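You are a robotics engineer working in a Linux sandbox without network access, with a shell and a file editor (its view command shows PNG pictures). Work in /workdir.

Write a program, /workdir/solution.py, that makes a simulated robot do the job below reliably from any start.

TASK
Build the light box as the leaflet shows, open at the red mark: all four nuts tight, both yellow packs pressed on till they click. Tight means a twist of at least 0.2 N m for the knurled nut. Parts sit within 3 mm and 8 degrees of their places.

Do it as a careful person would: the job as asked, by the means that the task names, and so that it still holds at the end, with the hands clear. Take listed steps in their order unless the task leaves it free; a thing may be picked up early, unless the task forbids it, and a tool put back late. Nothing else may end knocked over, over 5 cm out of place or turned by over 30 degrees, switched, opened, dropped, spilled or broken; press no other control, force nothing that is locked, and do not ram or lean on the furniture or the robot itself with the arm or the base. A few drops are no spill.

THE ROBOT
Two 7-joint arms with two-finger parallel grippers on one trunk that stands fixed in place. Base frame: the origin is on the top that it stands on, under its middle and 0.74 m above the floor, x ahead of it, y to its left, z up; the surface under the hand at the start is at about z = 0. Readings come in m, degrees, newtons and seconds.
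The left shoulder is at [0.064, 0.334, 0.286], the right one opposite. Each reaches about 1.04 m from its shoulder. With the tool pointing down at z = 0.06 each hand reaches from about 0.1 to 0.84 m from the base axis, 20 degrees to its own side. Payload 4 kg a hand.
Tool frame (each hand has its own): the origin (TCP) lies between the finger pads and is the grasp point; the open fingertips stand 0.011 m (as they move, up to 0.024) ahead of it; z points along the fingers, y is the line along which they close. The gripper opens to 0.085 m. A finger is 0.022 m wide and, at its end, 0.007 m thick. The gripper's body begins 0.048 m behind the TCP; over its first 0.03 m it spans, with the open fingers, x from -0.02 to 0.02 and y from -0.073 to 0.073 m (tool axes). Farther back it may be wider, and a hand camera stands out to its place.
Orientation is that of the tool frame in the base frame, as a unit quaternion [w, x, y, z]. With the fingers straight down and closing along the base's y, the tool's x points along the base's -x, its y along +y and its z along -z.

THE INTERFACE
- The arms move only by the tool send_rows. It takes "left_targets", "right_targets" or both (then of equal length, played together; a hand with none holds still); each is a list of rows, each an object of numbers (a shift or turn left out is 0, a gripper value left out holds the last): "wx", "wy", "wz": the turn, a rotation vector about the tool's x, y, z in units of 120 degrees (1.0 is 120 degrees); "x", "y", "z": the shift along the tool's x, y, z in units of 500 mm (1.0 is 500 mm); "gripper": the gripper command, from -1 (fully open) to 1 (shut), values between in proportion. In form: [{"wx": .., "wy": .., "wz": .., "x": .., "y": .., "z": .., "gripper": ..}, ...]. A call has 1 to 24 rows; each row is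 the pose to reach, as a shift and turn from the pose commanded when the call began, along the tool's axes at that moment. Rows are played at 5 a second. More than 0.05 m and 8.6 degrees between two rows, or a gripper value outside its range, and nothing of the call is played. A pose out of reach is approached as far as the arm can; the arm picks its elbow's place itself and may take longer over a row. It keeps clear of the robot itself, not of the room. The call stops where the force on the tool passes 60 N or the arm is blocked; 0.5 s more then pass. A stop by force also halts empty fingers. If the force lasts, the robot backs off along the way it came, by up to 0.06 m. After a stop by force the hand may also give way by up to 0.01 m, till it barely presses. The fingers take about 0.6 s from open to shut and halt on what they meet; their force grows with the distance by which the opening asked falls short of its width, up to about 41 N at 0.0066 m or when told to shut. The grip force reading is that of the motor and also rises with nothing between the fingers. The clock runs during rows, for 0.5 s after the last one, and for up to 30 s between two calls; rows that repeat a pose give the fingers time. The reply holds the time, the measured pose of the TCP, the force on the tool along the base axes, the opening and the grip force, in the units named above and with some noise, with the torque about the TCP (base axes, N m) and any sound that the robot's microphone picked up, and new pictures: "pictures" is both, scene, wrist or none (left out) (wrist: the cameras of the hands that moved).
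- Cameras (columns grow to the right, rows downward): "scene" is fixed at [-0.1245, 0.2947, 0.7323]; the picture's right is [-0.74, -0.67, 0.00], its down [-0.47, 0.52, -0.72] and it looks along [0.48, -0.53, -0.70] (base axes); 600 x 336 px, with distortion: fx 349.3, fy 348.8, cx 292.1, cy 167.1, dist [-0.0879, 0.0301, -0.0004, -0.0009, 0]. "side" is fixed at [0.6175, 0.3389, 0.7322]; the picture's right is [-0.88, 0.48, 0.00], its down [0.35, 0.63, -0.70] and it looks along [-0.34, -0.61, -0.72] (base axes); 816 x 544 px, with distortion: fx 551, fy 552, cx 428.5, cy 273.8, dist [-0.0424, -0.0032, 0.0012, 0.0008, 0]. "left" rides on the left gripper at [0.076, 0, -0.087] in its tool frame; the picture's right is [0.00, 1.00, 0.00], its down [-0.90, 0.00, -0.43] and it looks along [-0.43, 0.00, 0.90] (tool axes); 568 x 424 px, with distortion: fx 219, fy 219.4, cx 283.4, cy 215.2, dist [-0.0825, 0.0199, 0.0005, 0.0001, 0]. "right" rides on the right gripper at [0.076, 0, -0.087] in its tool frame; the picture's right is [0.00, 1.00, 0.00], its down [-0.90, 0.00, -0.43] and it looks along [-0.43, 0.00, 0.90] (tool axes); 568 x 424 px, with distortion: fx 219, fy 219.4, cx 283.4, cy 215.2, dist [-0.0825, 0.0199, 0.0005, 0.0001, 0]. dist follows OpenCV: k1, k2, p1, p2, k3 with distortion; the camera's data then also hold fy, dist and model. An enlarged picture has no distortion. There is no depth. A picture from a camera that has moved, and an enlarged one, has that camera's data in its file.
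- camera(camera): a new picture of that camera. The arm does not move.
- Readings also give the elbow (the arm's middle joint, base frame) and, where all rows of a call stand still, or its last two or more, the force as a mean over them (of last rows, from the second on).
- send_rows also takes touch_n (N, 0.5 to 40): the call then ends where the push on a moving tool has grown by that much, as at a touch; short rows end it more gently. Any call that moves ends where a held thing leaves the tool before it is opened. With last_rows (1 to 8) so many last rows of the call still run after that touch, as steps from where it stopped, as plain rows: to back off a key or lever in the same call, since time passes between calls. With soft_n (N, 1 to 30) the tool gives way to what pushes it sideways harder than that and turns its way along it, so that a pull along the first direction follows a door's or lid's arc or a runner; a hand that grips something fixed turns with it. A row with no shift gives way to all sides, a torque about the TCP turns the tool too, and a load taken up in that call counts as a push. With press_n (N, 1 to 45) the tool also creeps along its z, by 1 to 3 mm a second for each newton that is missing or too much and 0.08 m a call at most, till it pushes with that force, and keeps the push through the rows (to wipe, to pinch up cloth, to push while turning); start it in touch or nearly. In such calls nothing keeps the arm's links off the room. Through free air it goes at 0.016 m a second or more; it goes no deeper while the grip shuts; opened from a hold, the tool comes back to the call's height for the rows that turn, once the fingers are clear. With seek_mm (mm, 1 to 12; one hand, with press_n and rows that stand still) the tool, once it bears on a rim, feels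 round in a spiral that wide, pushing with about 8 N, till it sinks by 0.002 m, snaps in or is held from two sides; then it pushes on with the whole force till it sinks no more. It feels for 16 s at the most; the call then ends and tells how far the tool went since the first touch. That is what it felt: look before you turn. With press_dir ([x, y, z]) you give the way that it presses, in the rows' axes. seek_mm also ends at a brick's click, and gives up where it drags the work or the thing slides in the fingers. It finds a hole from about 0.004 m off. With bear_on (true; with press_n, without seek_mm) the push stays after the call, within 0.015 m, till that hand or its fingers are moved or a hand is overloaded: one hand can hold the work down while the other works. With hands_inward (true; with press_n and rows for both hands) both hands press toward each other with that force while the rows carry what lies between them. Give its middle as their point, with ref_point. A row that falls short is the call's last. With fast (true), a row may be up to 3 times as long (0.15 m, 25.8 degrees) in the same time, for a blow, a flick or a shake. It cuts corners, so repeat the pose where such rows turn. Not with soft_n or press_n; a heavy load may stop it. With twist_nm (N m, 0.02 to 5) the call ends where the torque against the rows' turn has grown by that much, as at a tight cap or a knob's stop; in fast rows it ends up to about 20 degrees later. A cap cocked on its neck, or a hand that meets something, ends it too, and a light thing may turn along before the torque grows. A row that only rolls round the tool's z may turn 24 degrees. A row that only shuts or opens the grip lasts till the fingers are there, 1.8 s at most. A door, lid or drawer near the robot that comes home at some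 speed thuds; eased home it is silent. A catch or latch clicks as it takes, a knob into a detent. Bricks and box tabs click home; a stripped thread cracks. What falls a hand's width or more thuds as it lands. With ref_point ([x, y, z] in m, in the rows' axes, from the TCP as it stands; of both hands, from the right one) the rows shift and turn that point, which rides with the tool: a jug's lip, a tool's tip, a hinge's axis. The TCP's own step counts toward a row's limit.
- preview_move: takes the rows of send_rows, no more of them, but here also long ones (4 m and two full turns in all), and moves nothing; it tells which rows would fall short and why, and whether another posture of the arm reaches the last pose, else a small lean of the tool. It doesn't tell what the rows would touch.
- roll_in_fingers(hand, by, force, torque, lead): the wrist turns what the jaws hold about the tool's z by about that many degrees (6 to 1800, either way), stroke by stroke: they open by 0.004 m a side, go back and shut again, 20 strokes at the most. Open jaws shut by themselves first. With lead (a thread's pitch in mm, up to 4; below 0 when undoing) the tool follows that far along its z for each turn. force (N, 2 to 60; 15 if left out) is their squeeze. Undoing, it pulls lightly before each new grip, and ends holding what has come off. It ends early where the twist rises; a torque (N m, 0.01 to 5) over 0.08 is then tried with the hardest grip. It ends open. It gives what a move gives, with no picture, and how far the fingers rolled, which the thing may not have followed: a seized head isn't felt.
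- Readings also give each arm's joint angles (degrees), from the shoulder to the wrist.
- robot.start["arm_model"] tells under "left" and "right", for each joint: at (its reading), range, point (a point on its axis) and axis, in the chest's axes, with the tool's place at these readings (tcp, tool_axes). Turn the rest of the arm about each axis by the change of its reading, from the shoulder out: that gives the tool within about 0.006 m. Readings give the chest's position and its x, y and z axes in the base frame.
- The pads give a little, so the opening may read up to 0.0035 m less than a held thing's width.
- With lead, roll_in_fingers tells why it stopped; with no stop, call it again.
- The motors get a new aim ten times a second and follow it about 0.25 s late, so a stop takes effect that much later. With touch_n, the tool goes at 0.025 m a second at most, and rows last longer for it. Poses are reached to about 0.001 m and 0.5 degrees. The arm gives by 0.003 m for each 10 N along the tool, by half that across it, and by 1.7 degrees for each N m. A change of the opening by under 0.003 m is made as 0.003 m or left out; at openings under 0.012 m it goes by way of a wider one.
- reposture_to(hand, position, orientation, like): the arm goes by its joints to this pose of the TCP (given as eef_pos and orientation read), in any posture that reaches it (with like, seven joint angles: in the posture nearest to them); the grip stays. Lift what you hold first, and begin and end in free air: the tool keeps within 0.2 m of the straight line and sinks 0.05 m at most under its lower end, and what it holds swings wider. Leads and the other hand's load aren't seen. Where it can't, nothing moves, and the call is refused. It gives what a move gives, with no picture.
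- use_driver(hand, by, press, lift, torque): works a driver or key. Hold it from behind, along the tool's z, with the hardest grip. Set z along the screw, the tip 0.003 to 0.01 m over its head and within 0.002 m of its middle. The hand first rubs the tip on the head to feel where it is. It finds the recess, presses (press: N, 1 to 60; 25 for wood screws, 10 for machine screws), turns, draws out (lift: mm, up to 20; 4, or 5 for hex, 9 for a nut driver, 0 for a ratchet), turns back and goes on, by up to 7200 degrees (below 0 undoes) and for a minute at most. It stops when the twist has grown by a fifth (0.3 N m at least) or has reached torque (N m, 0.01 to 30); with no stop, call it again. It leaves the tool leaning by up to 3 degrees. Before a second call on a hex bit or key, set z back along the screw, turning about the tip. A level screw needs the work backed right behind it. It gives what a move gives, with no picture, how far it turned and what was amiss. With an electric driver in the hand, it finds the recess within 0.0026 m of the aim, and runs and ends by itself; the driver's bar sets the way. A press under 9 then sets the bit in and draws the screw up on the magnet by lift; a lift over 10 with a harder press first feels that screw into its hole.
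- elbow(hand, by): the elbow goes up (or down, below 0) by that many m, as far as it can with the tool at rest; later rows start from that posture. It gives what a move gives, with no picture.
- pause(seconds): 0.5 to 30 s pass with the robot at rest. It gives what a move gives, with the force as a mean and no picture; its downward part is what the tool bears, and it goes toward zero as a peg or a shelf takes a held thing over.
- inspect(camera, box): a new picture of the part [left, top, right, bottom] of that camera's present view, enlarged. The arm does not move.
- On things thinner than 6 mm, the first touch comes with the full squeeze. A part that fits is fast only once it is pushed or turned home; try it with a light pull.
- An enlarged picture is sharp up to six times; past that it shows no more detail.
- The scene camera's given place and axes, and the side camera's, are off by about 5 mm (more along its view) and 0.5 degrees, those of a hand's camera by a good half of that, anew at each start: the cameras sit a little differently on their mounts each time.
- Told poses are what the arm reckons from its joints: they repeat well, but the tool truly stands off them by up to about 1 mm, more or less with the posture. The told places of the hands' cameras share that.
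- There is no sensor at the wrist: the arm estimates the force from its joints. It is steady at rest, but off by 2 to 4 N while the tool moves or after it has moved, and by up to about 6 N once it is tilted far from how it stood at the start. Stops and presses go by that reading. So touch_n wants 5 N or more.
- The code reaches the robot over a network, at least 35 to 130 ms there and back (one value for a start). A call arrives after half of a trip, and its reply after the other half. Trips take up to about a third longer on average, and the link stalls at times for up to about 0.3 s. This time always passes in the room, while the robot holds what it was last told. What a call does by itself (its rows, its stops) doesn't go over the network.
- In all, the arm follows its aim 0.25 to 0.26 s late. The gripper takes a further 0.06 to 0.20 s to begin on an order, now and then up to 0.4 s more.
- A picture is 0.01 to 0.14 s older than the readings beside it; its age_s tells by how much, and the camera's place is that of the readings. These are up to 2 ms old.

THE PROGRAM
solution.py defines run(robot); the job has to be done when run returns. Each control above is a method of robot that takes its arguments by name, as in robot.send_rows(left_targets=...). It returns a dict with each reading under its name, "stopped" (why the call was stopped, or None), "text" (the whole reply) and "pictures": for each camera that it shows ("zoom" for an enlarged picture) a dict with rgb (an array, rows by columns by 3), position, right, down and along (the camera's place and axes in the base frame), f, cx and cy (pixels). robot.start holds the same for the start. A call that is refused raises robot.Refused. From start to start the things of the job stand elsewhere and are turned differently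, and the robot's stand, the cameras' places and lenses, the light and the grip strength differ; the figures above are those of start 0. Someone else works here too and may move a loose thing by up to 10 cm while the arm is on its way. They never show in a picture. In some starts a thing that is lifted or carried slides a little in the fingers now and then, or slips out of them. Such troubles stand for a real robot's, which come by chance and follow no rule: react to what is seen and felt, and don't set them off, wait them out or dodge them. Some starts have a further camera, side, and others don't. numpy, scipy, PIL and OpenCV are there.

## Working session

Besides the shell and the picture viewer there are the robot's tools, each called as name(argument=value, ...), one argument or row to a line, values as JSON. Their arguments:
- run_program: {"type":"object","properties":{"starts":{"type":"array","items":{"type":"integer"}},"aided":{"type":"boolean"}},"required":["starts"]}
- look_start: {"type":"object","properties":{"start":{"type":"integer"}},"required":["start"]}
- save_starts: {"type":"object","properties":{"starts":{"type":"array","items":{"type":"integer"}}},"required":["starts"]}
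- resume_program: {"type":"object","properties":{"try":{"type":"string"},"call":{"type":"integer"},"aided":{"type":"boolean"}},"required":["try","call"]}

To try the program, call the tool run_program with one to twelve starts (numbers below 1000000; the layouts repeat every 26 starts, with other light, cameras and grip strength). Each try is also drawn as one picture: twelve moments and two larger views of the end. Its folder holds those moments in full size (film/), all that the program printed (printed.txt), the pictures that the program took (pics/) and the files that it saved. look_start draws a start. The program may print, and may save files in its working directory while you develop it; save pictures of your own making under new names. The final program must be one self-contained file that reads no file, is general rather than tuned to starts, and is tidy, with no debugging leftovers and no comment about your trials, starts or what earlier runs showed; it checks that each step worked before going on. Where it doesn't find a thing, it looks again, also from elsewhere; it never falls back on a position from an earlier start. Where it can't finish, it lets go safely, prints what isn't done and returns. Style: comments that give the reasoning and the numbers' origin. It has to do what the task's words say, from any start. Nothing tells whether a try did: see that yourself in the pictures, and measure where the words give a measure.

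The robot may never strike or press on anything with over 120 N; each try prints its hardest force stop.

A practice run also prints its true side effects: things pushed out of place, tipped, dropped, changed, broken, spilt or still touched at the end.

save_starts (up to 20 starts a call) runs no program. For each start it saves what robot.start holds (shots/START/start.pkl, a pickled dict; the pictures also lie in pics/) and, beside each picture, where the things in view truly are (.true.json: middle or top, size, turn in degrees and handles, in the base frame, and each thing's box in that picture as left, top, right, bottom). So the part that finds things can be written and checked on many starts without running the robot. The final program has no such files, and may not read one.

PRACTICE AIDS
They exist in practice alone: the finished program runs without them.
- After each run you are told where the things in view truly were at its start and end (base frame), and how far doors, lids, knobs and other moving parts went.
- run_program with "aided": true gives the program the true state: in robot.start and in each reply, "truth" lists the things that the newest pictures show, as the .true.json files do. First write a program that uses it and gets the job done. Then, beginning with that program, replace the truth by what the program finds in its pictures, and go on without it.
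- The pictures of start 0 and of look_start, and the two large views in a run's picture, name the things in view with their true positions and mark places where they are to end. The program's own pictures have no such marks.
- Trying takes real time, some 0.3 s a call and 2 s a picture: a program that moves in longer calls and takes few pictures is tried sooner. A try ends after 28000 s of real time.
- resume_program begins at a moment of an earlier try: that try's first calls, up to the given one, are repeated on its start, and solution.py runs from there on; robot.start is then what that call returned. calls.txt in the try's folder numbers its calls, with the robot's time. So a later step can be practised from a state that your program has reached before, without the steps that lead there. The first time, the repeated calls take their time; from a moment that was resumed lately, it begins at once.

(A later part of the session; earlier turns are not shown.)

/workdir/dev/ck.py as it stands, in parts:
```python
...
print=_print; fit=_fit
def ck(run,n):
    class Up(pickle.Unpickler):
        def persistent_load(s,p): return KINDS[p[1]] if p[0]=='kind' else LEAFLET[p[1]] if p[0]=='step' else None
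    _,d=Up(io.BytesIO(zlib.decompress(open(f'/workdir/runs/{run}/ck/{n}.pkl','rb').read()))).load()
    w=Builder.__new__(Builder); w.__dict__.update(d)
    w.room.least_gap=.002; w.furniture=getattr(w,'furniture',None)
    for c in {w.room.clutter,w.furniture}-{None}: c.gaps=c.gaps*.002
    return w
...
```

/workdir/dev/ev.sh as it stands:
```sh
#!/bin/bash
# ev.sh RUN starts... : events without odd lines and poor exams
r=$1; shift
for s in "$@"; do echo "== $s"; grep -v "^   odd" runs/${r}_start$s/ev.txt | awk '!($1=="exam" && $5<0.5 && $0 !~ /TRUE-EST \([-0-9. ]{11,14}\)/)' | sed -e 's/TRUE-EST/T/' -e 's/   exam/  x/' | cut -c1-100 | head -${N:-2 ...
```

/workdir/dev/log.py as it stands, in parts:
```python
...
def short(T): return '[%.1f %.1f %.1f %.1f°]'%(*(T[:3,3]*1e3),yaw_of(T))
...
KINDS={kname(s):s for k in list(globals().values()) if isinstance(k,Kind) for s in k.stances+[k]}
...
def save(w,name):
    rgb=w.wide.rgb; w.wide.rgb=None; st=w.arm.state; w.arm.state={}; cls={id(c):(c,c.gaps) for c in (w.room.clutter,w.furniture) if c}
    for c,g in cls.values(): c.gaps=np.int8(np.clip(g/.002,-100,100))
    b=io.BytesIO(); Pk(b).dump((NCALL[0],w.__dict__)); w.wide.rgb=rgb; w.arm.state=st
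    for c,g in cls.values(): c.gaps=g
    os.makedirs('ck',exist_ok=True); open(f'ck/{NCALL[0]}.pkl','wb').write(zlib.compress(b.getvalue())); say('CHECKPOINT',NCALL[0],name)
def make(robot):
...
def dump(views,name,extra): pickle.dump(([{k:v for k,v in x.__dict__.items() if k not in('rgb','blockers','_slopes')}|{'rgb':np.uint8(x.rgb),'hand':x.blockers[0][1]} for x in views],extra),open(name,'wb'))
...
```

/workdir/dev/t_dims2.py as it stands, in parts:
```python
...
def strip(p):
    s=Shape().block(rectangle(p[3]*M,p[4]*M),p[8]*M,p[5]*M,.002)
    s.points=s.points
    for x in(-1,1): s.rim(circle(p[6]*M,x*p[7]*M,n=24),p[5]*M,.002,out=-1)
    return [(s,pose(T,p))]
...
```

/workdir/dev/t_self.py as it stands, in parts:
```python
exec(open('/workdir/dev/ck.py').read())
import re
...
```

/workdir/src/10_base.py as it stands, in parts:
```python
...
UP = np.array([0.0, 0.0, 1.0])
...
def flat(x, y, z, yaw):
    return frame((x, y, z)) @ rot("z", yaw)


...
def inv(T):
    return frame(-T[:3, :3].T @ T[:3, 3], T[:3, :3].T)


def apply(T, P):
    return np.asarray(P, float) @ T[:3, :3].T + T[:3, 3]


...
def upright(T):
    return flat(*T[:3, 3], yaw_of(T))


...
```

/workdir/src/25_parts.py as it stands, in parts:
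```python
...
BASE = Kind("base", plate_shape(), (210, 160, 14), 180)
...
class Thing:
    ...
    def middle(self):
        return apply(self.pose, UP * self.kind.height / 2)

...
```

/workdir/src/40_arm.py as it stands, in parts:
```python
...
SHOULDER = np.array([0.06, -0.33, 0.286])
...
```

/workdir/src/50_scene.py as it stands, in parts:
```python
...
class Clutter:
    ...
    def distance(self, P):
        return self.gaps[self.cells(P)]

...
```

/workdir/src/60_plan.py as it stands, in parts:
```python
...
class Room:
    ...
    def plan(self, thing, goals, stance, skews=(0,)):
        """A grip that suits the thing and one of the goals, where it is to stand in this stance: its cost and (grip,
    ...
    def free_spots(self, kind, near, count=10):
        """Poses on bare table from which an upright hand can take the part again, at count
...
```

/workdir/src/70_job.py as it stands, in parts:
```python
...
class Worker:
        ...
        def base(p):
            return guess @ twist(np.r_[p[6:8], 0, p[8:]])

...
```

```bash
cd /workdir && cat dev/x17.py; N=12 dev/ev.sh 033 0 1 2 3 4 5 6 7 8 9 10 11 | cut -c1-150
```

```text
def main(w):
    w.survey(); arm=w.arm; room=w.room
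    rng=np.random.default_rng(int(abs(room.base[0,3])*1e6))
    w.todo=w.todo[5:]
    for step in list(w.todo[:3]):
        kind=step.kind
        try:
            place=w.fetch(step); T=raised(arm.aim,w.load()); u=rng.random()
            goal=raised(room.base@place@w.grasp,w.load())
            if u<.75: phase='rise'; T=shifted(arm.aim,(T-arm.aim)[:3,3]*rng.random()); arm.move(T,.015)
            else:
                phase='swing'; w.rise(); S=links(posture(arm.aim)+(posture(goal)-posture(arm.aim))*rng.uniform(.1,.8))[1]; w.travel(S)
            p=(arm.pose@inv(w.grasp))[:3,3]; arm.holding=None
            arm.call('send_rows',None,right_targets=[{'z':-.015,'wy':rng.normal(0,.01),'gripper':.8},{'z':-.03,'gripper':.8}])
            arm.call('pause',arm.aim,seconds=1.5); w.rise()
            print('DROP',kind.name,phase,mm(p))
        except Trouble as e: print(e)
        pic=arm.robot.r.camera(camera='scene'); NCALL[0]+=1
        for t in pic['truth']:
            if 'diffuser' in t['name'] or 'backdrop' in t['name']: print('   ',t['name'][:8],t['centre'],t['tilt'],t['foot_top_z'])
        w.travel(hand_pose([.4,min(p[1],.1),.36],0)); v=w.look(); cv2.imwrite(f'drop{NCALL[0]}.png',np.uint8(v.rgb[...,::-1]))
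        save(w,'DROPPED')
== 0
39 DROP backdrop rise (480.8 51.2 149.8)
40     diffuser [0.4, 0.035, 0.059] 2 [0.005, 0.113]
40     diffuser [0.437, 0.043, 0.059] 5 [0.005, 0.113]
40     backdrop [0.461, 0.047, 0.07] 23 [0.02, 0.12]
55 the jaws didn't close on the diffuser
56     diffuser [0.392, 0.033, 0.059] 4 [0.005, 0.113]
56     diffuser [0.43, 0.041, 0.059] 5 [0.005, 0.113]
56     backdrop [0.452, 0.045, 0.069] 26 [0.02, 0.119]
64 the diffuser isn't where it was
65     diffuser [0.392, 0.033, 0.059] 4 [0.005, 0.113]
65     diffuser [0.43, 0.041, 0.059] 5 [0.005, 0.113]
65     backdrop [0.452, 0.045, 0.069] 26 [0.02, 0.119]
== 1
39 DROP backdrop rise (498.4 17.0 127.6)
40     diffuser [0.416, 0.013, 0.059] 2 [0.005, 0.113]
40     diffuser [0.456, 0.015, 0.059] 2 [0.005, 0.113]
40     backdrop [0.495, 0.018, 0.059] 5 [0.005, 0.113]
58 DROP diffuser swing (473.4 -197.9 202.1)
59     diffuser [0.416, 0.013, 0.059] 2 [0.005, 0.113]
59     diffuser [0.32, -0.253, 0.025] 86 [0.014, 0.035]
59     backdrop [0.495, 0.018, 0.059] 5 [0.005, 0.113]
76 DROP diffuser rise (419.0 11.6 130.8)
77     diffuser [0.422, 0.014, 0.059] 5 [0.005, 0.113]
77     diffuser [0.32, -0.253, 0.025] 86 [0.014, 0.035]
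77     backdrop [0.495, 0.018, 0.059] 5 [0.005, 0.113]
== 2
40 DROP backdrop swing (466.5 -26.2 199.8)
41     diffuser [0.388, 0.0, 0.059] 2 [0.005, 0.113]
41     diffuser [0.427, 0.002, 0.059] 5 [0.005, 0.113]
41     backdrop [0.444, -0.021, 0.074] 25 [0.025, 0.124]
56 the jaws didn't close on the diffuser
57     diffuser [0.385, 0.0, 0.059] 4 [0.005, 0.113]
57     diffuser [0.425, 0.002, 0.059] 5 [0.005, 0.113]
57     backdrop [0.428, -0.022, 0.079] 5 [0.025, 0.133]
76 DROP diffuser rise (386.5 0.2 156.6)
77     diffuser [0.331, 0.027, 0.024] 93 [0.02, 0.029]
77     diffuser [0.425, 0.002, 0.059] 5 [0.005, 0.113]
77     backdrop [0.427, -0.022, 0.079] 5 [0.025, 0.133]
== 3
39 DROP backdrop rise (478.2 15.1 115.9)
40     diffuser [0.4, 0.032, 0.059] 0 [0.005, 0.113]
40     diffuser [0.439, 0.023, 0.059] 0 [0.005, 0.113]
40     backdrop [0.475, 0.017, 0.059] 5 [0.005, 0.113]
58 DROP diffuser swing (439.9 -13.5 196.8)
59     diffuser [0.397, 0.033, 0.059] 5 [0.005, 0.113]
59     diffuser [0.435, 0.015, 0.06] 50 [0.024, 0.096]
59     backdrop [0.482, 0.015, 0.059] 5 [0.005, 0.113]
66 the diffuser isn't where it was
67     diffuser [0.397, 0.033, 0.059] 5 [0.005, 0.113]
67     diffuser [0.435, 0.015, 0.06] 50 [0.024, 0.096]
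67     backdrop [0.482, 0.015, 0.059] 5 [0.005, 0.113]
== 4
39 DROP backdrop rise (440.9 -49.0 132.4)
40     diffuser [0.36, -0.065, 0.059] 3 [0.005, 0.113]
40     diffuser [0.399, -0.057, 0.059] 3 [0.005, 0.113]
40     backdrop [0.444, -0.049, 0.059] 5 [0.005, 0.113]
58 DROP diffuser swing (426.0 -212.7 200.0)
59     diffuser [0.36, -0.065, 0.059] 3 [0.005, 0.113]
59     diffuser [0.455, -0.247, 0.041] 61 [0.013, 0.069]
59     backdrop [0.444, -0.049, 0.059] 5 [0.005, 0.113]
76 DROP diffuser rise (362.7 -64.7 123.5)
77     diffuser [0.356, 0.05, 0.019] 108 [0.0, 0.038]
77     diffuser [0.455, -0.247, 0.041] 61 [0.013, 0.069]
77     backdrop [0.438, -0.05, 0.059] 5 [0.005, 0.113]
== 5
39 DROP backdrop rise (494.9 215.4 188.0)
40     diffuser [0.413, 0.227, 0.059] 2 [0.005, 0.113]
40     diffuser [0.453, 0.222, 0.059] 2 [0.005, 0.113]
40     backdrop [0.498, 0.215, 0.059] 5 [0.005, 0.113]
57 DROP diffuser rise (455.1 220.5 116.2)
58     diffuser [0.413, 0.227, 0.059] 2 [0.005, 0.113]
58     diffuser [0.479, 0.226, 0.072] 26 [0.02, 0.123]
58     backdrop [0.498, 0.215, 0.059] 5 [0.005, 0.113]
75 DROP diffuser rise (416.4 226.4 141.7)
76     diffuser [0.417, 0.228, 0.059] 1 [0.005, 0.113]
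76     diffuser [0.48, 0.226, 0.072] 26 [0.02, 0.123]
76     backdrop [0.498, 0.215, 0.059] 5 [0.005, 0.113]
== 6
39 DROP backdrop rise (486.6 94.1 124.1)
40     diffuser [0.406, 0.107, 0.059] 2 [0.005, 0.113]
40     diffuser [0.446, 0.101, 0.059] 3 [0.005, 0.113]
40     backdrop [0.484, 0.094, 0.059] 5 [0.005, 0.113]
58 DROP diffuser swing (458.4 -126.4 204.8)
59     diffuser [0.406, 0.107, 0.059] 3 [0.005, 0.113]
59     diffuser [0.461, -0.125, 0.068] 0 [0.014, 0.122]
59     backdrop [0.484, 0.094, 0.059] 5 [0.005, 0.113]
76 DROP diffuser rise (408.6 106.4 120.2)
77     diffuser [0.412, 0.106, 0.059] 5 [0.005, 0.113]
77     diffuser [0.461, -0.125, 0.068] 0 [0.014, 0.122]
77     backdrop [0.484, 0.095, 0.059] 5 [0.005, 0.113]
== 7
39 DROP backdrop rise (472.0 141.7 166.5)
40     diffuser [0.388, 0.134, 0.059] 3 [0.005, 0.113]
40     diffuser [0.427, 0.137, 0.059] 5 [0.005, 0.113]
40     backdrop [0.451, 0.143, 0.073] 21 [0.019, 0.127]
55 the jaws didn't close on the diffuser
56     diffuser [0.384, 0.133, 0.059] 3 [0.005, 0.113]
56     diffuser [0.423, 0.137, 0.059] 5 [0.005, 0.113]
56     backdrop [0.442, 0.142, 0.071] 27 [0.02, 0.123]
75 DROP diffuser rise (387.4 133.5 159.1)
76     diffuser [0.383, 0.133, 0.059] 5 [0.005, 0.113]
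76     diffuser [0.423, 0.137, 0.059] 4 [0.005, 0.113]
76     backdrop [0.444, 0.143, 0.072] 26 [0.02, 0.123]
== 8
39 DROP backdrop rise (444.3 193.2 146.7)
40     diffuser [0.363, 0.201, 0.059] 3 [0.005, 0.113]
40     diffuser [0.402, 0.197, 0.059] 3 [0.005, 0.113]
40     backdrop [0.448, 0.193, 0.059] 5 [0.005, 0.113]
58 DROP diffuser rise (405.1 197.0 99.0)
59     diffuser [0.361, 0.201, 0.059] 5 [0.005, 0.113]
59     diffuser [0.402, 0.197, 0.06] 50 [0.024, 0.096]
59     backdrop [0.448, 0.193, 0.059] 5 [0.005, 0.113]
74 the jaws didn't close on the diffuser
75     diffuser [0.358, 0.202, 0.059] 5 [0.005, 0.113]
75     diffuser [0.398, 0.197, 0.06] 50 [0.024, 0.096]
75     backdrop [0.444, 0.193, 0.059] 5 [0.005, 0.113]
== 9
40 DROP backdrop rise (455.7 217.0 133.4)
41     diffuser [0.375, 0.231, 0.059] 4 [0.005, 0.113]
41     diffuser [0.414, 0.224, 0.059] 4 [0.005, 0.113]
41     backdrop [0.458, 0.216, 0.059] 2 [0.005, 0.113]
59 DROP diffuser rise (415.4 223.8 68.8)
60     diffuser [0.375, 0.231, 0.059] 5 [0.005, 0.113]
60     diffuser [0.395, 0.227, 0.069] 26 [0.02, 0.118]
60     backdrop [0.458, 0.216, 0.059] 2 [0.005, 0.113]
75 the jaws didn't close on the diffuser
76     diffuser [0.366, 0.233, 0.059] 3 [0.005, 0.113]
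76     diffuser [0.388, 0.228, 0.07] 22 [0.019, 0.12]
76     backdrop [0.45, 0.217, 0.059] 5 [0.005, 0.113]
== 10
39 DROP backdrop rise (468.3 239.5 116.5)
40     diffuser [0.386, 0.237, 0.059] 2 [0.005, 0.113]
40     diffuser [0.426, 0.239, 0.059] 2 [0.005, 0.113]
40     backdrop [0.471, 0.241, 0.059] 5 [0.005, 0.113]
57 DROP diffuser rise (389.1 236.0 119.1)
58     diffuser [0.391, 0.239, 0.059] 5 [0.005, 0.113]
58     diffuser [0.426, 0.239, 0.059] 2 [0.005, 0.113]
58     backdrop [0.471, 0.241, 0.059] 5 [0.005, 0.113]
76 DROP diffuser swing (435.5 209.9 199.3)
77     diffuser [0.385, 0.238, 0.059] 5 [0.005, 0.113]
77     diffuser [0.427, 0.207, 0.06] 50 [0.024, 0.096]
77     backdrop [0.471, 0.241, 0.059] 5 [0.005, 0.113]
== 11
40 DROP backdrop rise (498.7 32.8 77.0)
41     diffuser [0.416, 0.029, 0.059] 2 [0.005, 0.113]
41     diffuser [0.456, 0.031, 0.059] 2 [0.005, 0.113]
41     backdrop [0.502, 0.034, 0.059] 5 [0.005, 0.113]
58 DROP diffuser rise (457.7 31.7 178.3)
59     diffuser [0.416, 0.029, 0.059] 3 [0.005, 0.113]
59     diffuser [0.481, 0.036, 0.071] 26 [0.02, 0.123]
59     backdrop [0.502, 0.034, 0.059] 5 [0.005, 0.113]
77 DROP diffuser rise (418.6 29.0 96.2)
78     diffuser [0.455, 0.032, 0.061] 45 [0.022, 0.101]
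78     diffuser [0.482, 0.036, 0.071] 27 [0.02, 0.123]
78     backdrop [0.502, 0.034, 0.059] 5 [0.005, 0.113]
```

```bash
cd /workdir && for k in backdrop diffuser post rail "light bar" nut pack puck; do t=$(cat runs/02[3-9]_start*/log.txt runs/03*_start*/log.txt 2>/dev/null | grep -c "^TAKE $k"); s=$(cat runs/02[3-9]_start*/log.txt runs/03*_start*/log.txt 2>/dev/null | grep "^PRINT" | grep -c "$k.*slipped"); echo "$k takes $t slips $s"; done; grep -H "^PRINT \(backdrop\|diffuser\)" runs/0[23]*/log.txt | grep -v INJECTED | cut -c1-140 | uniq -c | head -40
```

```text
backdrop takes 63 slips 1
diffuser takes 114 slips 0
post takes 308 slips 12
rail takes 102 slips 4
light bar takes 105 slips 4
nut takes 241 slips 14
pack takes 156 slips 8
puck takes 92 slips 6
      1 runs/025_start13/log.txt:PRINT backdrop: the hand can't get at the backdrop
      1 runs/025_start13/log.txt:PRINT backdrop: the backdrop went into its grooves askew
      3 runs/025_start13/log.txt:PRINT backdrop: no loose backdrop is in sight
      1 runs/025_start3/log.txt:PRINT backdrop: the part slipped out of the jaws
      4 runs/025_start3/log.txt:PRINT backdrop: the hand can't get at the backdrop
      1 runs/025_start4/log.txt:PRINT backdrop: the hand can't get at the backdrop
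      3 runs/025_start9/log.txt:PRINT backdrop: the hand can't get at the backdrop
      1 runs/025_start9/log.txt:PRINT diffuser: the diffuser doesn't go into its place
      4 runs/025_start9/log.txt:PRINT diffuser: the fingers met something at the diffuser
      1 runs/031_start15/log.txt:PRINT diffuser: the diffuser went into its grooves askew
      7 runs/031_start15/log.txt:PRINT diffuser: the hand can't get at the diffuser
      1 runs/034_start16/log.txt:PRINT diffuser: no diffuser is in sight that the hand can get at
      1 runs/036_start1/log.txt:PRINT backdrop: no backdrop is in sight that the hand can get at
      1 runs/036_start1/log.txt:PRINT diffuser: no diffuser is in sight that the hand can get at
```

```bash
cd /workdir && cat > dev/t_cov2.py <<'EOF'
# t_cov2.py KIND[/stance] N part : share of plausible resting places at which the hand can take a dropped part
exec(open('/workdir/dev/ck.py').read())
say=lambda *a:None
if os.environ.get('PATCH'): exec(open(os.environ['PATCH']).read())
kind=KINDS[sys.argv[1]]; N=int(sys.argv[2]); part=int(sys.argv[3]); runs=sorted(glob.glob('runs/036_start*')+glob.glob('runs/034_start*'))[part::2]
bad=n=0; t0=time.time(); fails=[]
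for run in runs:
    cks=[l.split()[1] for l in open(run+'/log.txt') if l.startswith('CHECKPOINT') and ' STEP ' in l and l.strip().endswith(kind.name)]
    if not cks: continue
    w=ck(run[5:],int(cks[0])); room=w.room; room.bumps=[]; room.least_gap=-.003; rng=np.random.default_rng(int(run.split('start')[1]))
    own=[t for t in room.loose if t.kind.name==kind.name]; loose=list(room.loose)
    spots=room.free_spots(kind,room.base[:3,3],3) if own else []
    for i in range(N*bool(own)):
        o=own[i%len(own)]; room.loose=[t for t in loose if t is not o]
        while True:
            p=o.middle[:2]+(room.base[:2,3]-o.middle[:2])*rng.random()*(rng.random()<.3)+rng.normal(0,.045,2)
            T=flat(*p,0,rng.uniform(0,360)); O=np.vstack([kind.outline*k for k in np.linspace(0,1,7)]); P=apply(T,np.c_[O,O[:,0]*0+.006])
            g={'wall':P[:,1].min()-room.wall+.004,'col':np.linalg.norm(P[:,:2]-SHOULDER[:2],axis=1).min()-.047,'mast':min(s.distance(P).min() for s in room.fixed[1:]),'rear':p[0]+.05,'clutter':room.clutter.distance(P).min()+.004}
            for t in room.loose+[Thing(BASE,room.base)]: g[t.kind.name]=min(g.get(t.kind.name,1),t.kind.body.distance(apply(inv(upright(t.pose)),P)*[1,1,0]+UP*t.kind.height/2).min() if 0 else min(s.distance(apply(inv(upright(t.pose)),P)*[1,1,0]+UP*.004).min() for s in t.kind.shape.solids))
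            if min(g.values())>.001: break
        t=Thing(kind,T); room.loose.append(t); n+=1
        ok=TRY(room,t,spots) if 'TRY' in globals() else room.plan(t,spots,kind,range(-45,46,15) if kind.length>2*max(kind.width,kind.height) else (0,))[1]
        if not ok:
            bad+=1; fails.append((run[5:],int(cks[0]),loose.index(o),T)); print('  ',run[5:],short(T),*['%s %.0f'%(k,v*1e3) for k,v in sorted(g.items(),key=lambda x:x[1])[:3] if v<.06],flush=True)
print(sys.argv[1],'bad',bad,'of',n,'%.0fs'%(time.time()-t0)); pickle.dump(fails,open(f'/tmp/fails_{sys.argv[1].replace("/","")}_{part}.pkl','wb'))
EOF
export OMP_NUM_THREADS=1 OPENBLAS_NUM_THREADS=1; (timeout 560 python dev/t_cov2.py nut 16 0 > /tmp/a.txt 2>&1 &  timeout 560 python dev/t_cov2.py pack 16 0 > /tmp/b.txt 2>&1; wait); cat /tmp/a.txt /tmp/b.txt
```

```text
nut bad 0 of 160 62s
   036_start0 [321.8 -305.6 0.0 -67.2°] base 2 clutter 58
   036_start0 [330.3 -259.8 0.0 -97.3°] base 1
pack bad 2 of 128 33s
```

```bash
cd /workdir && export OMP_NUM_THREADS=1 OPENBLAS_NUM_THREADS=1; ( (for k in puck post/1 "nut/2" ; do timeout 180 python dev/t_cov2.py "$k" 12 1; done) > /tmp/a.txt 2>&1 &  (for k in rail "light bar" pack; do timeout 180 python dev/t_cov2.py "$k" 12 1; done) > /tmp/b.txt 2>&1; wait); cat /tmp/a.txt /tmp/b.txt
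```

```text
   034_start17 [512.6 -244.0 0.0 89.6°] post 1 clutter 12 base 57
puck bad 1 of 144 127s
nut/2 bad 0 of 144 175s
   036_start7 [259.5 66.3 0.0 -98.7°] rail 4 light bar 24
rail bad 1 of 144 60s
   034_start19 [289.4 -30.3 0.0 -103.1°] light bar 11 base 31 nut 59
   034_start19 [234.6 -50.0 0.0 -80.2°] light bar 24 nut 41 pack 49
   034_start19 [300.9 62.9 0.0 -103.0°] light bar 30 base 43
   034_start19 [148.0 -30.3 0.0 34.2°] mast 7 light bar 20 clutter 48
   034_start19 [322.5 -70.5 0.0 -89.9°] base 4 pack 15 nut 46
   034_start19 [216.4 -21.5 0.0 87.7°] light bar 16
   034_start19 [272.6 -34.7 0.0 102.8°] light bar 17 base 24 pack 56
   034_start19 [182.6 -54.5 0.0 83.4°] nut 40 light bar 48
   034_start19 [303.3 60.4 0.0 -75.5°] base 3 light bar 60
   034_start19 [222.9 1.8 0.0 -70.1°] light bar 8
   034_start19 [280.0 -1.3 0.0 89.2°] light bar 19 base 44
   034_start19 [254.8 -94.1 0.0 -60.5°] pack 8 light bar 15 nut 24
   034_start23 [122.8 -42.3 0.0 98.4°] mast 6 nut 14 light bar 52
   036_start1 [230.7 -196.2 0.0 113.1°] light bar 3 base 55 nut 56
   036_start5 [298.3 90.5 0.0 -117.2°] light bar 10 base 35 clutter 46
   036_start5 [217.3 10.8 0.0 69.8°] light bar 9
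   036_start5 [280.0 -36.1 0.0 92.9°] light bar 29 base 54 nut 57
   036_start5 [147.3 61.4 0.0 100.3°] mast 47
   036_start5 [300.8 -60.7 0.0 -97.4°] base 20 nut 31 light bar 52
   036_start5 [189.9 -92.2 0.0 89.3°] nut 47 light bar 58
   036_start5 [313.6 41.5 0.0 -91.3°] base 24
   036_start5 [217.6 -76.7 0.0 116.6°] light bar 11 nut 37 mast 57
   036_start5 [275.9 -62.7 0.0 70.9°] light bar 20 base 26 nut 48
   036_start5 [190.7 4.2 0.0 -65.8°] light bar 15
   036_start5 [330.8 -92.7 0.0 107.9°] base 6 pack 7 nut 43
   036_start5 [201.3 -86.0 0.0 -97.4°] light bar 36 nut 52
light bar bad 26 of 144 169s
   036_start3 [306.7 -277.8 0.0 -12.5°] base 8 clutter 10
pack bad 1 of 144 31s
```

```bash
cd /workdir && cat > dev/t_spots.py <<'EOF'
exec(open('/workdir/dev/ck.py').read())
say=lambda *a:None
for run in sorted(glob.glob('runs/036_start*')+glob.glob('runs/034_start*')):
    out=[]
    for name in sys.argv[1:]:
        kind=KINDS[name]
        cks=[l.split()[1] for l in open(run+'/log.txt') if l.startswith('CHECKPOINT') and ' STEP ' in l and l.strip().endswith(kind.name)]
        if not cks: continue
        w=ck(run[5:],int(cks[0])); room=w.room; room.bumps=[]
        s=room.free_spots(kind,room.base[:3,3]); out.append('%s %d/%d'%(name,len({tuple(T[:2,3]) for T in s}),len(s)))
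    print(run[5:],'wall %.2f'%room.wall,*out,flush=True)
EOF
export OMP_NUM_THREADS=1 OPENBLAS_NUM_THREADS=1; timeout 500 python dev/t_spots.py "light bar" rail post
```

```text
034_start12 wall -0.74 light bar 3/4 rail 4/4 post 10/18
034_start13 wall -0.65 light bar 4/6 rail 5/9 post 10/18
034_start16 wall -0.44 light bar 2/2 rail 2/2 post 10/19
034_start17 wall -0.44 light bar 1/1 rail 2/2 post 10/18
034_start18 wall -0.44 light bar 2/2 rail 4/4 post 9/15
034_start19 wall -0.44 light bar 0/0 rail 1/1 post 8/16
034_start20 wall -0.59 rail 1/1 post 10/16
034_start21 wall -0.59 light bar 1/1 rail 1/1 post 10/18
034_start22 wall -0.44 light bar 3/3 rail 3/3 post 10/20
034_start23 wall -0.44 light bar 3/3 rail 5/5 post 7/14
034_start24 wall -0.74 light bar 4/5 rail 9/15 post 10/17
034_start25 wall -0.70 light bar 1/1 rail 2/2 post 10/15
036_start0 wall -0.65 light bar 3/3 rail 4/4 post 10/19
036_start1 wall -0.65 light bar 4/4 rail 8/10 post 10/18
036_start10 wall -0.65
036_start11 wall -0.64 light bar 6/7 rail 7/8 post 10/19
036_start2 wall -0.65 light bar 3/3 rail 6/10 post 10/18
036_start3 wall -0.65 light bar 3/3 rail 6/10 post 10/18
036_start4 wall -0.70 light bar 3/3 rail 3/4 post 10/17
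036_start5 wall -0.44 light bar 0/0 rail 1/1 post 10/20
036_start6 wall -0.55 light bar 3/3 rail 4/4 post 10/16
036_start7 wall -0.55 light bar 3/4 rail 3/4 post 10/16
036_start8 wall -0.44 light bar 1/1 rail 3/3 post 10/15
036_start9 wall -0.44 light bar 1/1 rail 3/3 post 9/18
```

```bash
cd /workdir && for f in $(grep -l "post: no post\|met something at the post\|the rail$\|no nut is" runs/03[24]_start*/ev.txt); do echo "== $f"; cut -c1-130 $f | awk '!s[substr($0,index($0," ")+1)]++' | head -14; done
```

```text
== runs/032_start16/ev.txt
40 puck: INJECTED rise (554.9 -352.2 52.5)
   exam 6 puck q 0.75 (556.8 -360.5 13.0) tilt 0 TRUE-EST (0.2 0.5 -1.0) tilt 0
101 post: INJECTED box (347.5 70.1 194.7)
   odd grooved post tilt 82 [0.42, -0.159, 0.02]
   exam 18 post/1 q 0.86 (420.4 -159.0 19.9) tilt 8 TRUE-EST (-0.4 0.0 0.1) tilt 82
205 post: the fingers met something at the post
   exam 44 post/1 q 0.83 (420.3 -159.0 20.1) tilt 8 TRUE-EST (-0.3 -0.0 -0.1) tilt 82
   exam 49 post/1 q 0.86 (420.2 -159.2 19.5) tilt 8 TRUE-EST (-0.2 0.2 0.5) tilt 82
   exam 54 post/1 q 0.83 (420.4 -159.2 19.5) tilt 8 TRUE-EST (-0.4 0.2 0.5) tilt 82
   exam 59 post/1 q 0.89 (420.1 -159.2 20.1) tilt 8 TRUE-EST (-0.1 0.2 -0.1) tilt 82
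   exam 66 post q 0.88 (219.7 -200.0 55.5) tilt 0 TRUE-EST (0.3 0.0 -0.5) tilt 180
379 post: the part slipped out of the jaws
388 post: the arm was stopped on its way
   odd light box base tilt 9 [0.382, 0.044, 0.089]
== runs/032_start17/ev.txt
41 puck: INJECTED box (435.6 -50.8 194.5)
   odd sample puck tilt 158 [0.343, -0.116, 0.02]
   exam 6 puck q 0.74 (343.3 -115.4 20.2) tilt 22 TRUE-EST (-0.3 -0.6 -0.2) tilt 158
100 post: INJECTED rise (487.0 -280.8 112.9)
   odd grooved post tilt 90 [0.523, -0.23, 0.012]
   odd sample puck tilt 180 [0.441, -0.058, 0.02]
   exam 18 post/1 q 0.87 (523.7 -229.4 12.4) tilt 0 TRUE-EST (-0.7 -0.6 -0.4) tilt 90
129 post: the fingers met something at the post
   exam 23 post/1 q 0.89 (523.7 -229.4 12.3) tilt 0 TRUE-EST (-0.7 -0.6 -0.3) tilt 90
   exam 28 post/1 q 0.84 (523.6 -229.4 12.1) tilt 0 TRUE-EST (-0.6 -0.6 -0.1) tilt 90
   exam 33 post/1 q 0.85 (523.6 -229.2 12.5) tilt 1 TRUE-EST (-0.6 -0.8 -0.5) tilt 90
   exam 38 post/1 q 0.81 (523.6 -229.4 12.7) tilt 0 TRUE-EST (-0.6 -0.6 -0.7) tilt 90
   exam 43 post/1 q 0.84 (523.6 -229.5 13.0) tilt 1 TRUE-EST (-0.6 -0.5 -1.0) tilt 90
   exam 48 post/1 q 0.81 (523.8 -229.5 12.1) tilt 1 TRUE-EST (-0.8 -0.5 -0.1) tilt 90
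== runs/032_start18/ev.txt
39 puck: INJECTED rise (411.3 -355.7 145.3)
   exam 6 puck q 0.85 (386.8 -355.0 12.9) tilt 0 TRUE-EST (0.2 0.0 -0.9) tilt 0
97 post: INJECTED rise (511.1 -261.5 145.8)
   odd grooved post tilt 90 [0.531, -0.204, 0.017]
   exam 18 post/1 q 0.56 (534.9 -203.4 11.8) tilt 4 TRUE-EST (-3.9 -0.6 5.2) tilt 90
   exam 21 post q 0.00 (361.9 70.9 67.8) tilt 1 
   exam 24 post q 0.21 (238.4 -22.2 55.3) tilt 4 TRUE-EST (-0.4 -7.8 -35.3) tilt 0
   exam 27 post/1 q 0.16 (216.1 -8.6 17.3) tilt 8 TRUE-EST (21.9 -21.4 2.7) tilt 0
   exam 30 post q 0.34 (392.4 396.2 60.7) tilt 6 
   exam 33 post q 0.40 (588.7 18.8 68.9) tilt 18 
223 post: no post is in sight that the hand can get at
   exam 57 post/1 q 0.96 (530.7 -204.0 16.6) tilt 38 TRUE-EST (0.3 0.0 0.4) tilt 90
== runs/032_start19/ev.txt
40 puck: INJECTED box (426.7 -44.4 195.5)
   odd sample puck tilt 37 [0.236, 0.014, 0.034]
   exam 6 puck q 0.96 (236.4 13.4 35.0) tilt 37 TRUE-EST (-0.4 0.6 -1.0) tilt 37
98 post: INJECTED rise (414.9 -264.8 192.0)
   odd grooved post tilt 77 [0.357, -0.215, 0.025]
   exam 18 post/1 q 0.86 (357.0 -215.6 26.2) tilt 14 TRUE-EST (-0.0 0.6 -1.2) tilt 77
   exam 25 post q 0.84 (137.6 40.3 54.9) tilt 0 TRUE-EST (0.4 0.7 0.1) tilt 0
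396 rail: INJECTED rise (249.1 198.0 69.3)
   odd top rail tilt 15 [0.253, 0.203, 0.019]
   exam 89 rail q 0.99 (253.6 202.3 19.7) tilt 15 TRUE-EST (-0.6 0.7 -0.7) tilt 15
452 rail: the part slipped out of the jaws
   odd top rail tilt 166 [0.355, 0.122, 0.019]
   exam 101 rail q 0.97 (354.9 121.7 18.8) tilt 14 TRUE-EST (0.1 0.3 0.2) tilt 166
512 light bar: INJECTED rise (221.5 -11.6 46.8)
== runs/032_start20/ev.txt
39 puck: INJECTED rise (463.3 -528.3 168.6)
   exam 6 puck q 0.82 (388.1 -570.1 12.4) tilt 0 TRUE-EST (-0.1 0.1 -0.4) tilt 0
95 post: INJECTED rise (407.1 -414.5 80.5)
   odd grooved post tilt 35 [0.395, -0.391, 0.068]
   exam 17 post/1 q 0.36 (168.4 48.8 13.5) tilt 8 
   exam 20 post/1 q 0.40 (191.9 -46.6 34.3) tilt 12 
   exam 23 post q 0.44 (389.8 -390.4 63.2) tilt 30 TRUE-EST (5.2 -0.6 4.8) tilt 35
   exam 26 post/1 q 0.33 (231.2 -150.1 23.3) tilt 13 TRUE-EST (-1.2 -29.9 -3.3) tilt 0
   exam 29 post q 0.29 (352.3 306.7 63.7) tilt 2 
214 post: no post is in sight that the hand can get at
   odd grooved post tilt 37 [0.393, -0.39, 0.067]
   exam 53 post/1 q 0.32 (534.7 -89.8 24.2) tilt 27 
   exam 56 post q 0.52 (386.6 -387.7 62.7) tilt 30 TRUE-EST (6.4 -2.3 4.3) tilt 37
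   exam 59 post/1 q 0.34 (169.9 -26.4 23.0) tilt 7 TRUE-EST (1.1 26.4 -15.0) tilt 0
== runs/032_start21/ev.txt
40 puck: INJECTED box (434.2 -176.3 196.0)
   odd sample puck tilt 15 [0.459, -0.313, 0.018]
   exam 6 puck q 0.89 (459.0 -313.8 17.7) tilt 15 TRUE-EST (0.0 0.8 0.3) tilt 15
60 puck: the hand can't get at the puck
100 puck: the part slipped out of the jaws
   odd sample puck tilt 30 [0.519, -0.131, 0.023]
   exam 11 puck q 0.83 (519.7 -131.9 22.4) tilt 30 TRUE-EST (-0.7 0.9 0.6) tilt 30
159 post: INJECTED box (352.5 -82.8 195.2)
   odd grooved post tilt 90 [0.354, -0.005, 0.012]
   exam 23 post/1 q 0.90 (354.5 -5.9 11.6) tilt 0 TRUE-EST (-0.5 0.9 0.4) tilt 90
254 post: no post is in sight that the hand can get at
304 post: the fingers met something at the post
   exam 49 post/1 q 0.91 (354.6 -6.1 11.6) tilt 0 TRUE-EST (-0.6 1.1 0.4) tilt 90
   exam 54 post/1 q 0.90 (354.4 -5.9 11.7) tilt 0 TRUE-EST (-0.4 0.9 0.3) tilt 90
== runs/034_start16/ev.txt
116 post: INJECTED rise (489.6 -255.9 48.6)
   odd grooved post tilt 90 [0.569, -0.279, 0.012]
   exam 27 post/1 q 0.87 (569.3 -279.3 12.0) tilt 0 TRUE-EST (-0.3 0.3 0.0) tilt 90
   exam 34 post q 0.87 (79.9 120.3 55.0) tilt 0 TRUE-EST (0.1 0.7 0.0) tilt 180
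325 diffuser: no diffuser is in sight that the hand can get at
   odd grooved post tilt 180 [0.464, -0.102, 0.069]
   exam 79 diffuser q 0.95 (435.8 254.0 59.0) tilt 3 TRUE-EST (0.2 -0.0 0.0) tilt 3
385 rail: the part slipped out of the jaws
   odd top rail tilt 11 [0.269, 0.196, 0.019]
   exam 91 rail q 0.92 (269.6 196.0 18.3) tilt 9 TRUE-EST (-0.6 0.0 0.7) tilt 11
494 light bar: INJECTED rise (246.3 -3.1 185.3)
   exam 117 light bar q 0.97 (253.6 -6.4 18.1) tilt 0 TRUE-EST (0.4 -0.6 1.9) tilt 0
546 nut: the nut isn't where it was
   exam 129 nut q 0.85 (310.1 -285.6 8.4) tilt 2 TRUE-EST (-0.1 -0.4 -0.4) tilt 0
== runs/034_start20/ev.txt
245 rail: INJECTED swing (355.5 -33.9 197.4)
   odd top rail tilt 90 [0.322, -0.056, 0.012]
   exam 62 rail/1 q 0.87 (322.5 -55.9 11.9) tilt 1 TRUE-EST (-0.5 -0.1 0.1) tilt 90
   exam 67 rail q 0.98 (94.9 100.8 3.8) tilt 1 TRUE-EST (-0.9 0.2 0.2) tilt 0
288 rail: the hand can't get at the rail
== runs/034_start22/ev.txt
33 puck: the fingers met something at the puck
   exam 6 puck q 0.74 (385.6 -392.0 13.9) tilt 1 TRUE-EST (-0.6 -0.0 -1.9) tilt 0
169 post: INJECTED rise (462.8 -190.9 48.6)
   odd grooved post tilt 95 [0.441, -0.307, 0.018]
   exam 39 post/1 q 0.92 (441.6 -307.0 18.6) tilt 7 TRUE-EST (-0.6 -0.0 -0.6) tilt 95
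   exam 44 post q 0.93 (240.7 -261.0 54.7) tilt 0 
347 rail: INJECTED rise (270.0 217.9 52.7)
   odd grooved post tilt 180 [0.501, 0.063, 0.069]
   odd top rail tilt 11 [0.251, 0.212, 0.014]
   exam 80 rail q 0.93 (251.0 212.4 13.7) tilt 10 TRUE-EST (-0.0 -0.4 0.3) tilt 11
431 light bar: INJECTED rise (216.8 -7.0 153.1)
   exam 99 light bar q 0.96 (221.6 -2.3 18.2) tilt 0 TRUE-EST (-0.6 0.3 1.8) tilt 0
591 nut: INJECTED rise (109.3 -207.6 191.9)
   odd knurled nut tilt 180 [-0.005, -0.281, 0.008]
```

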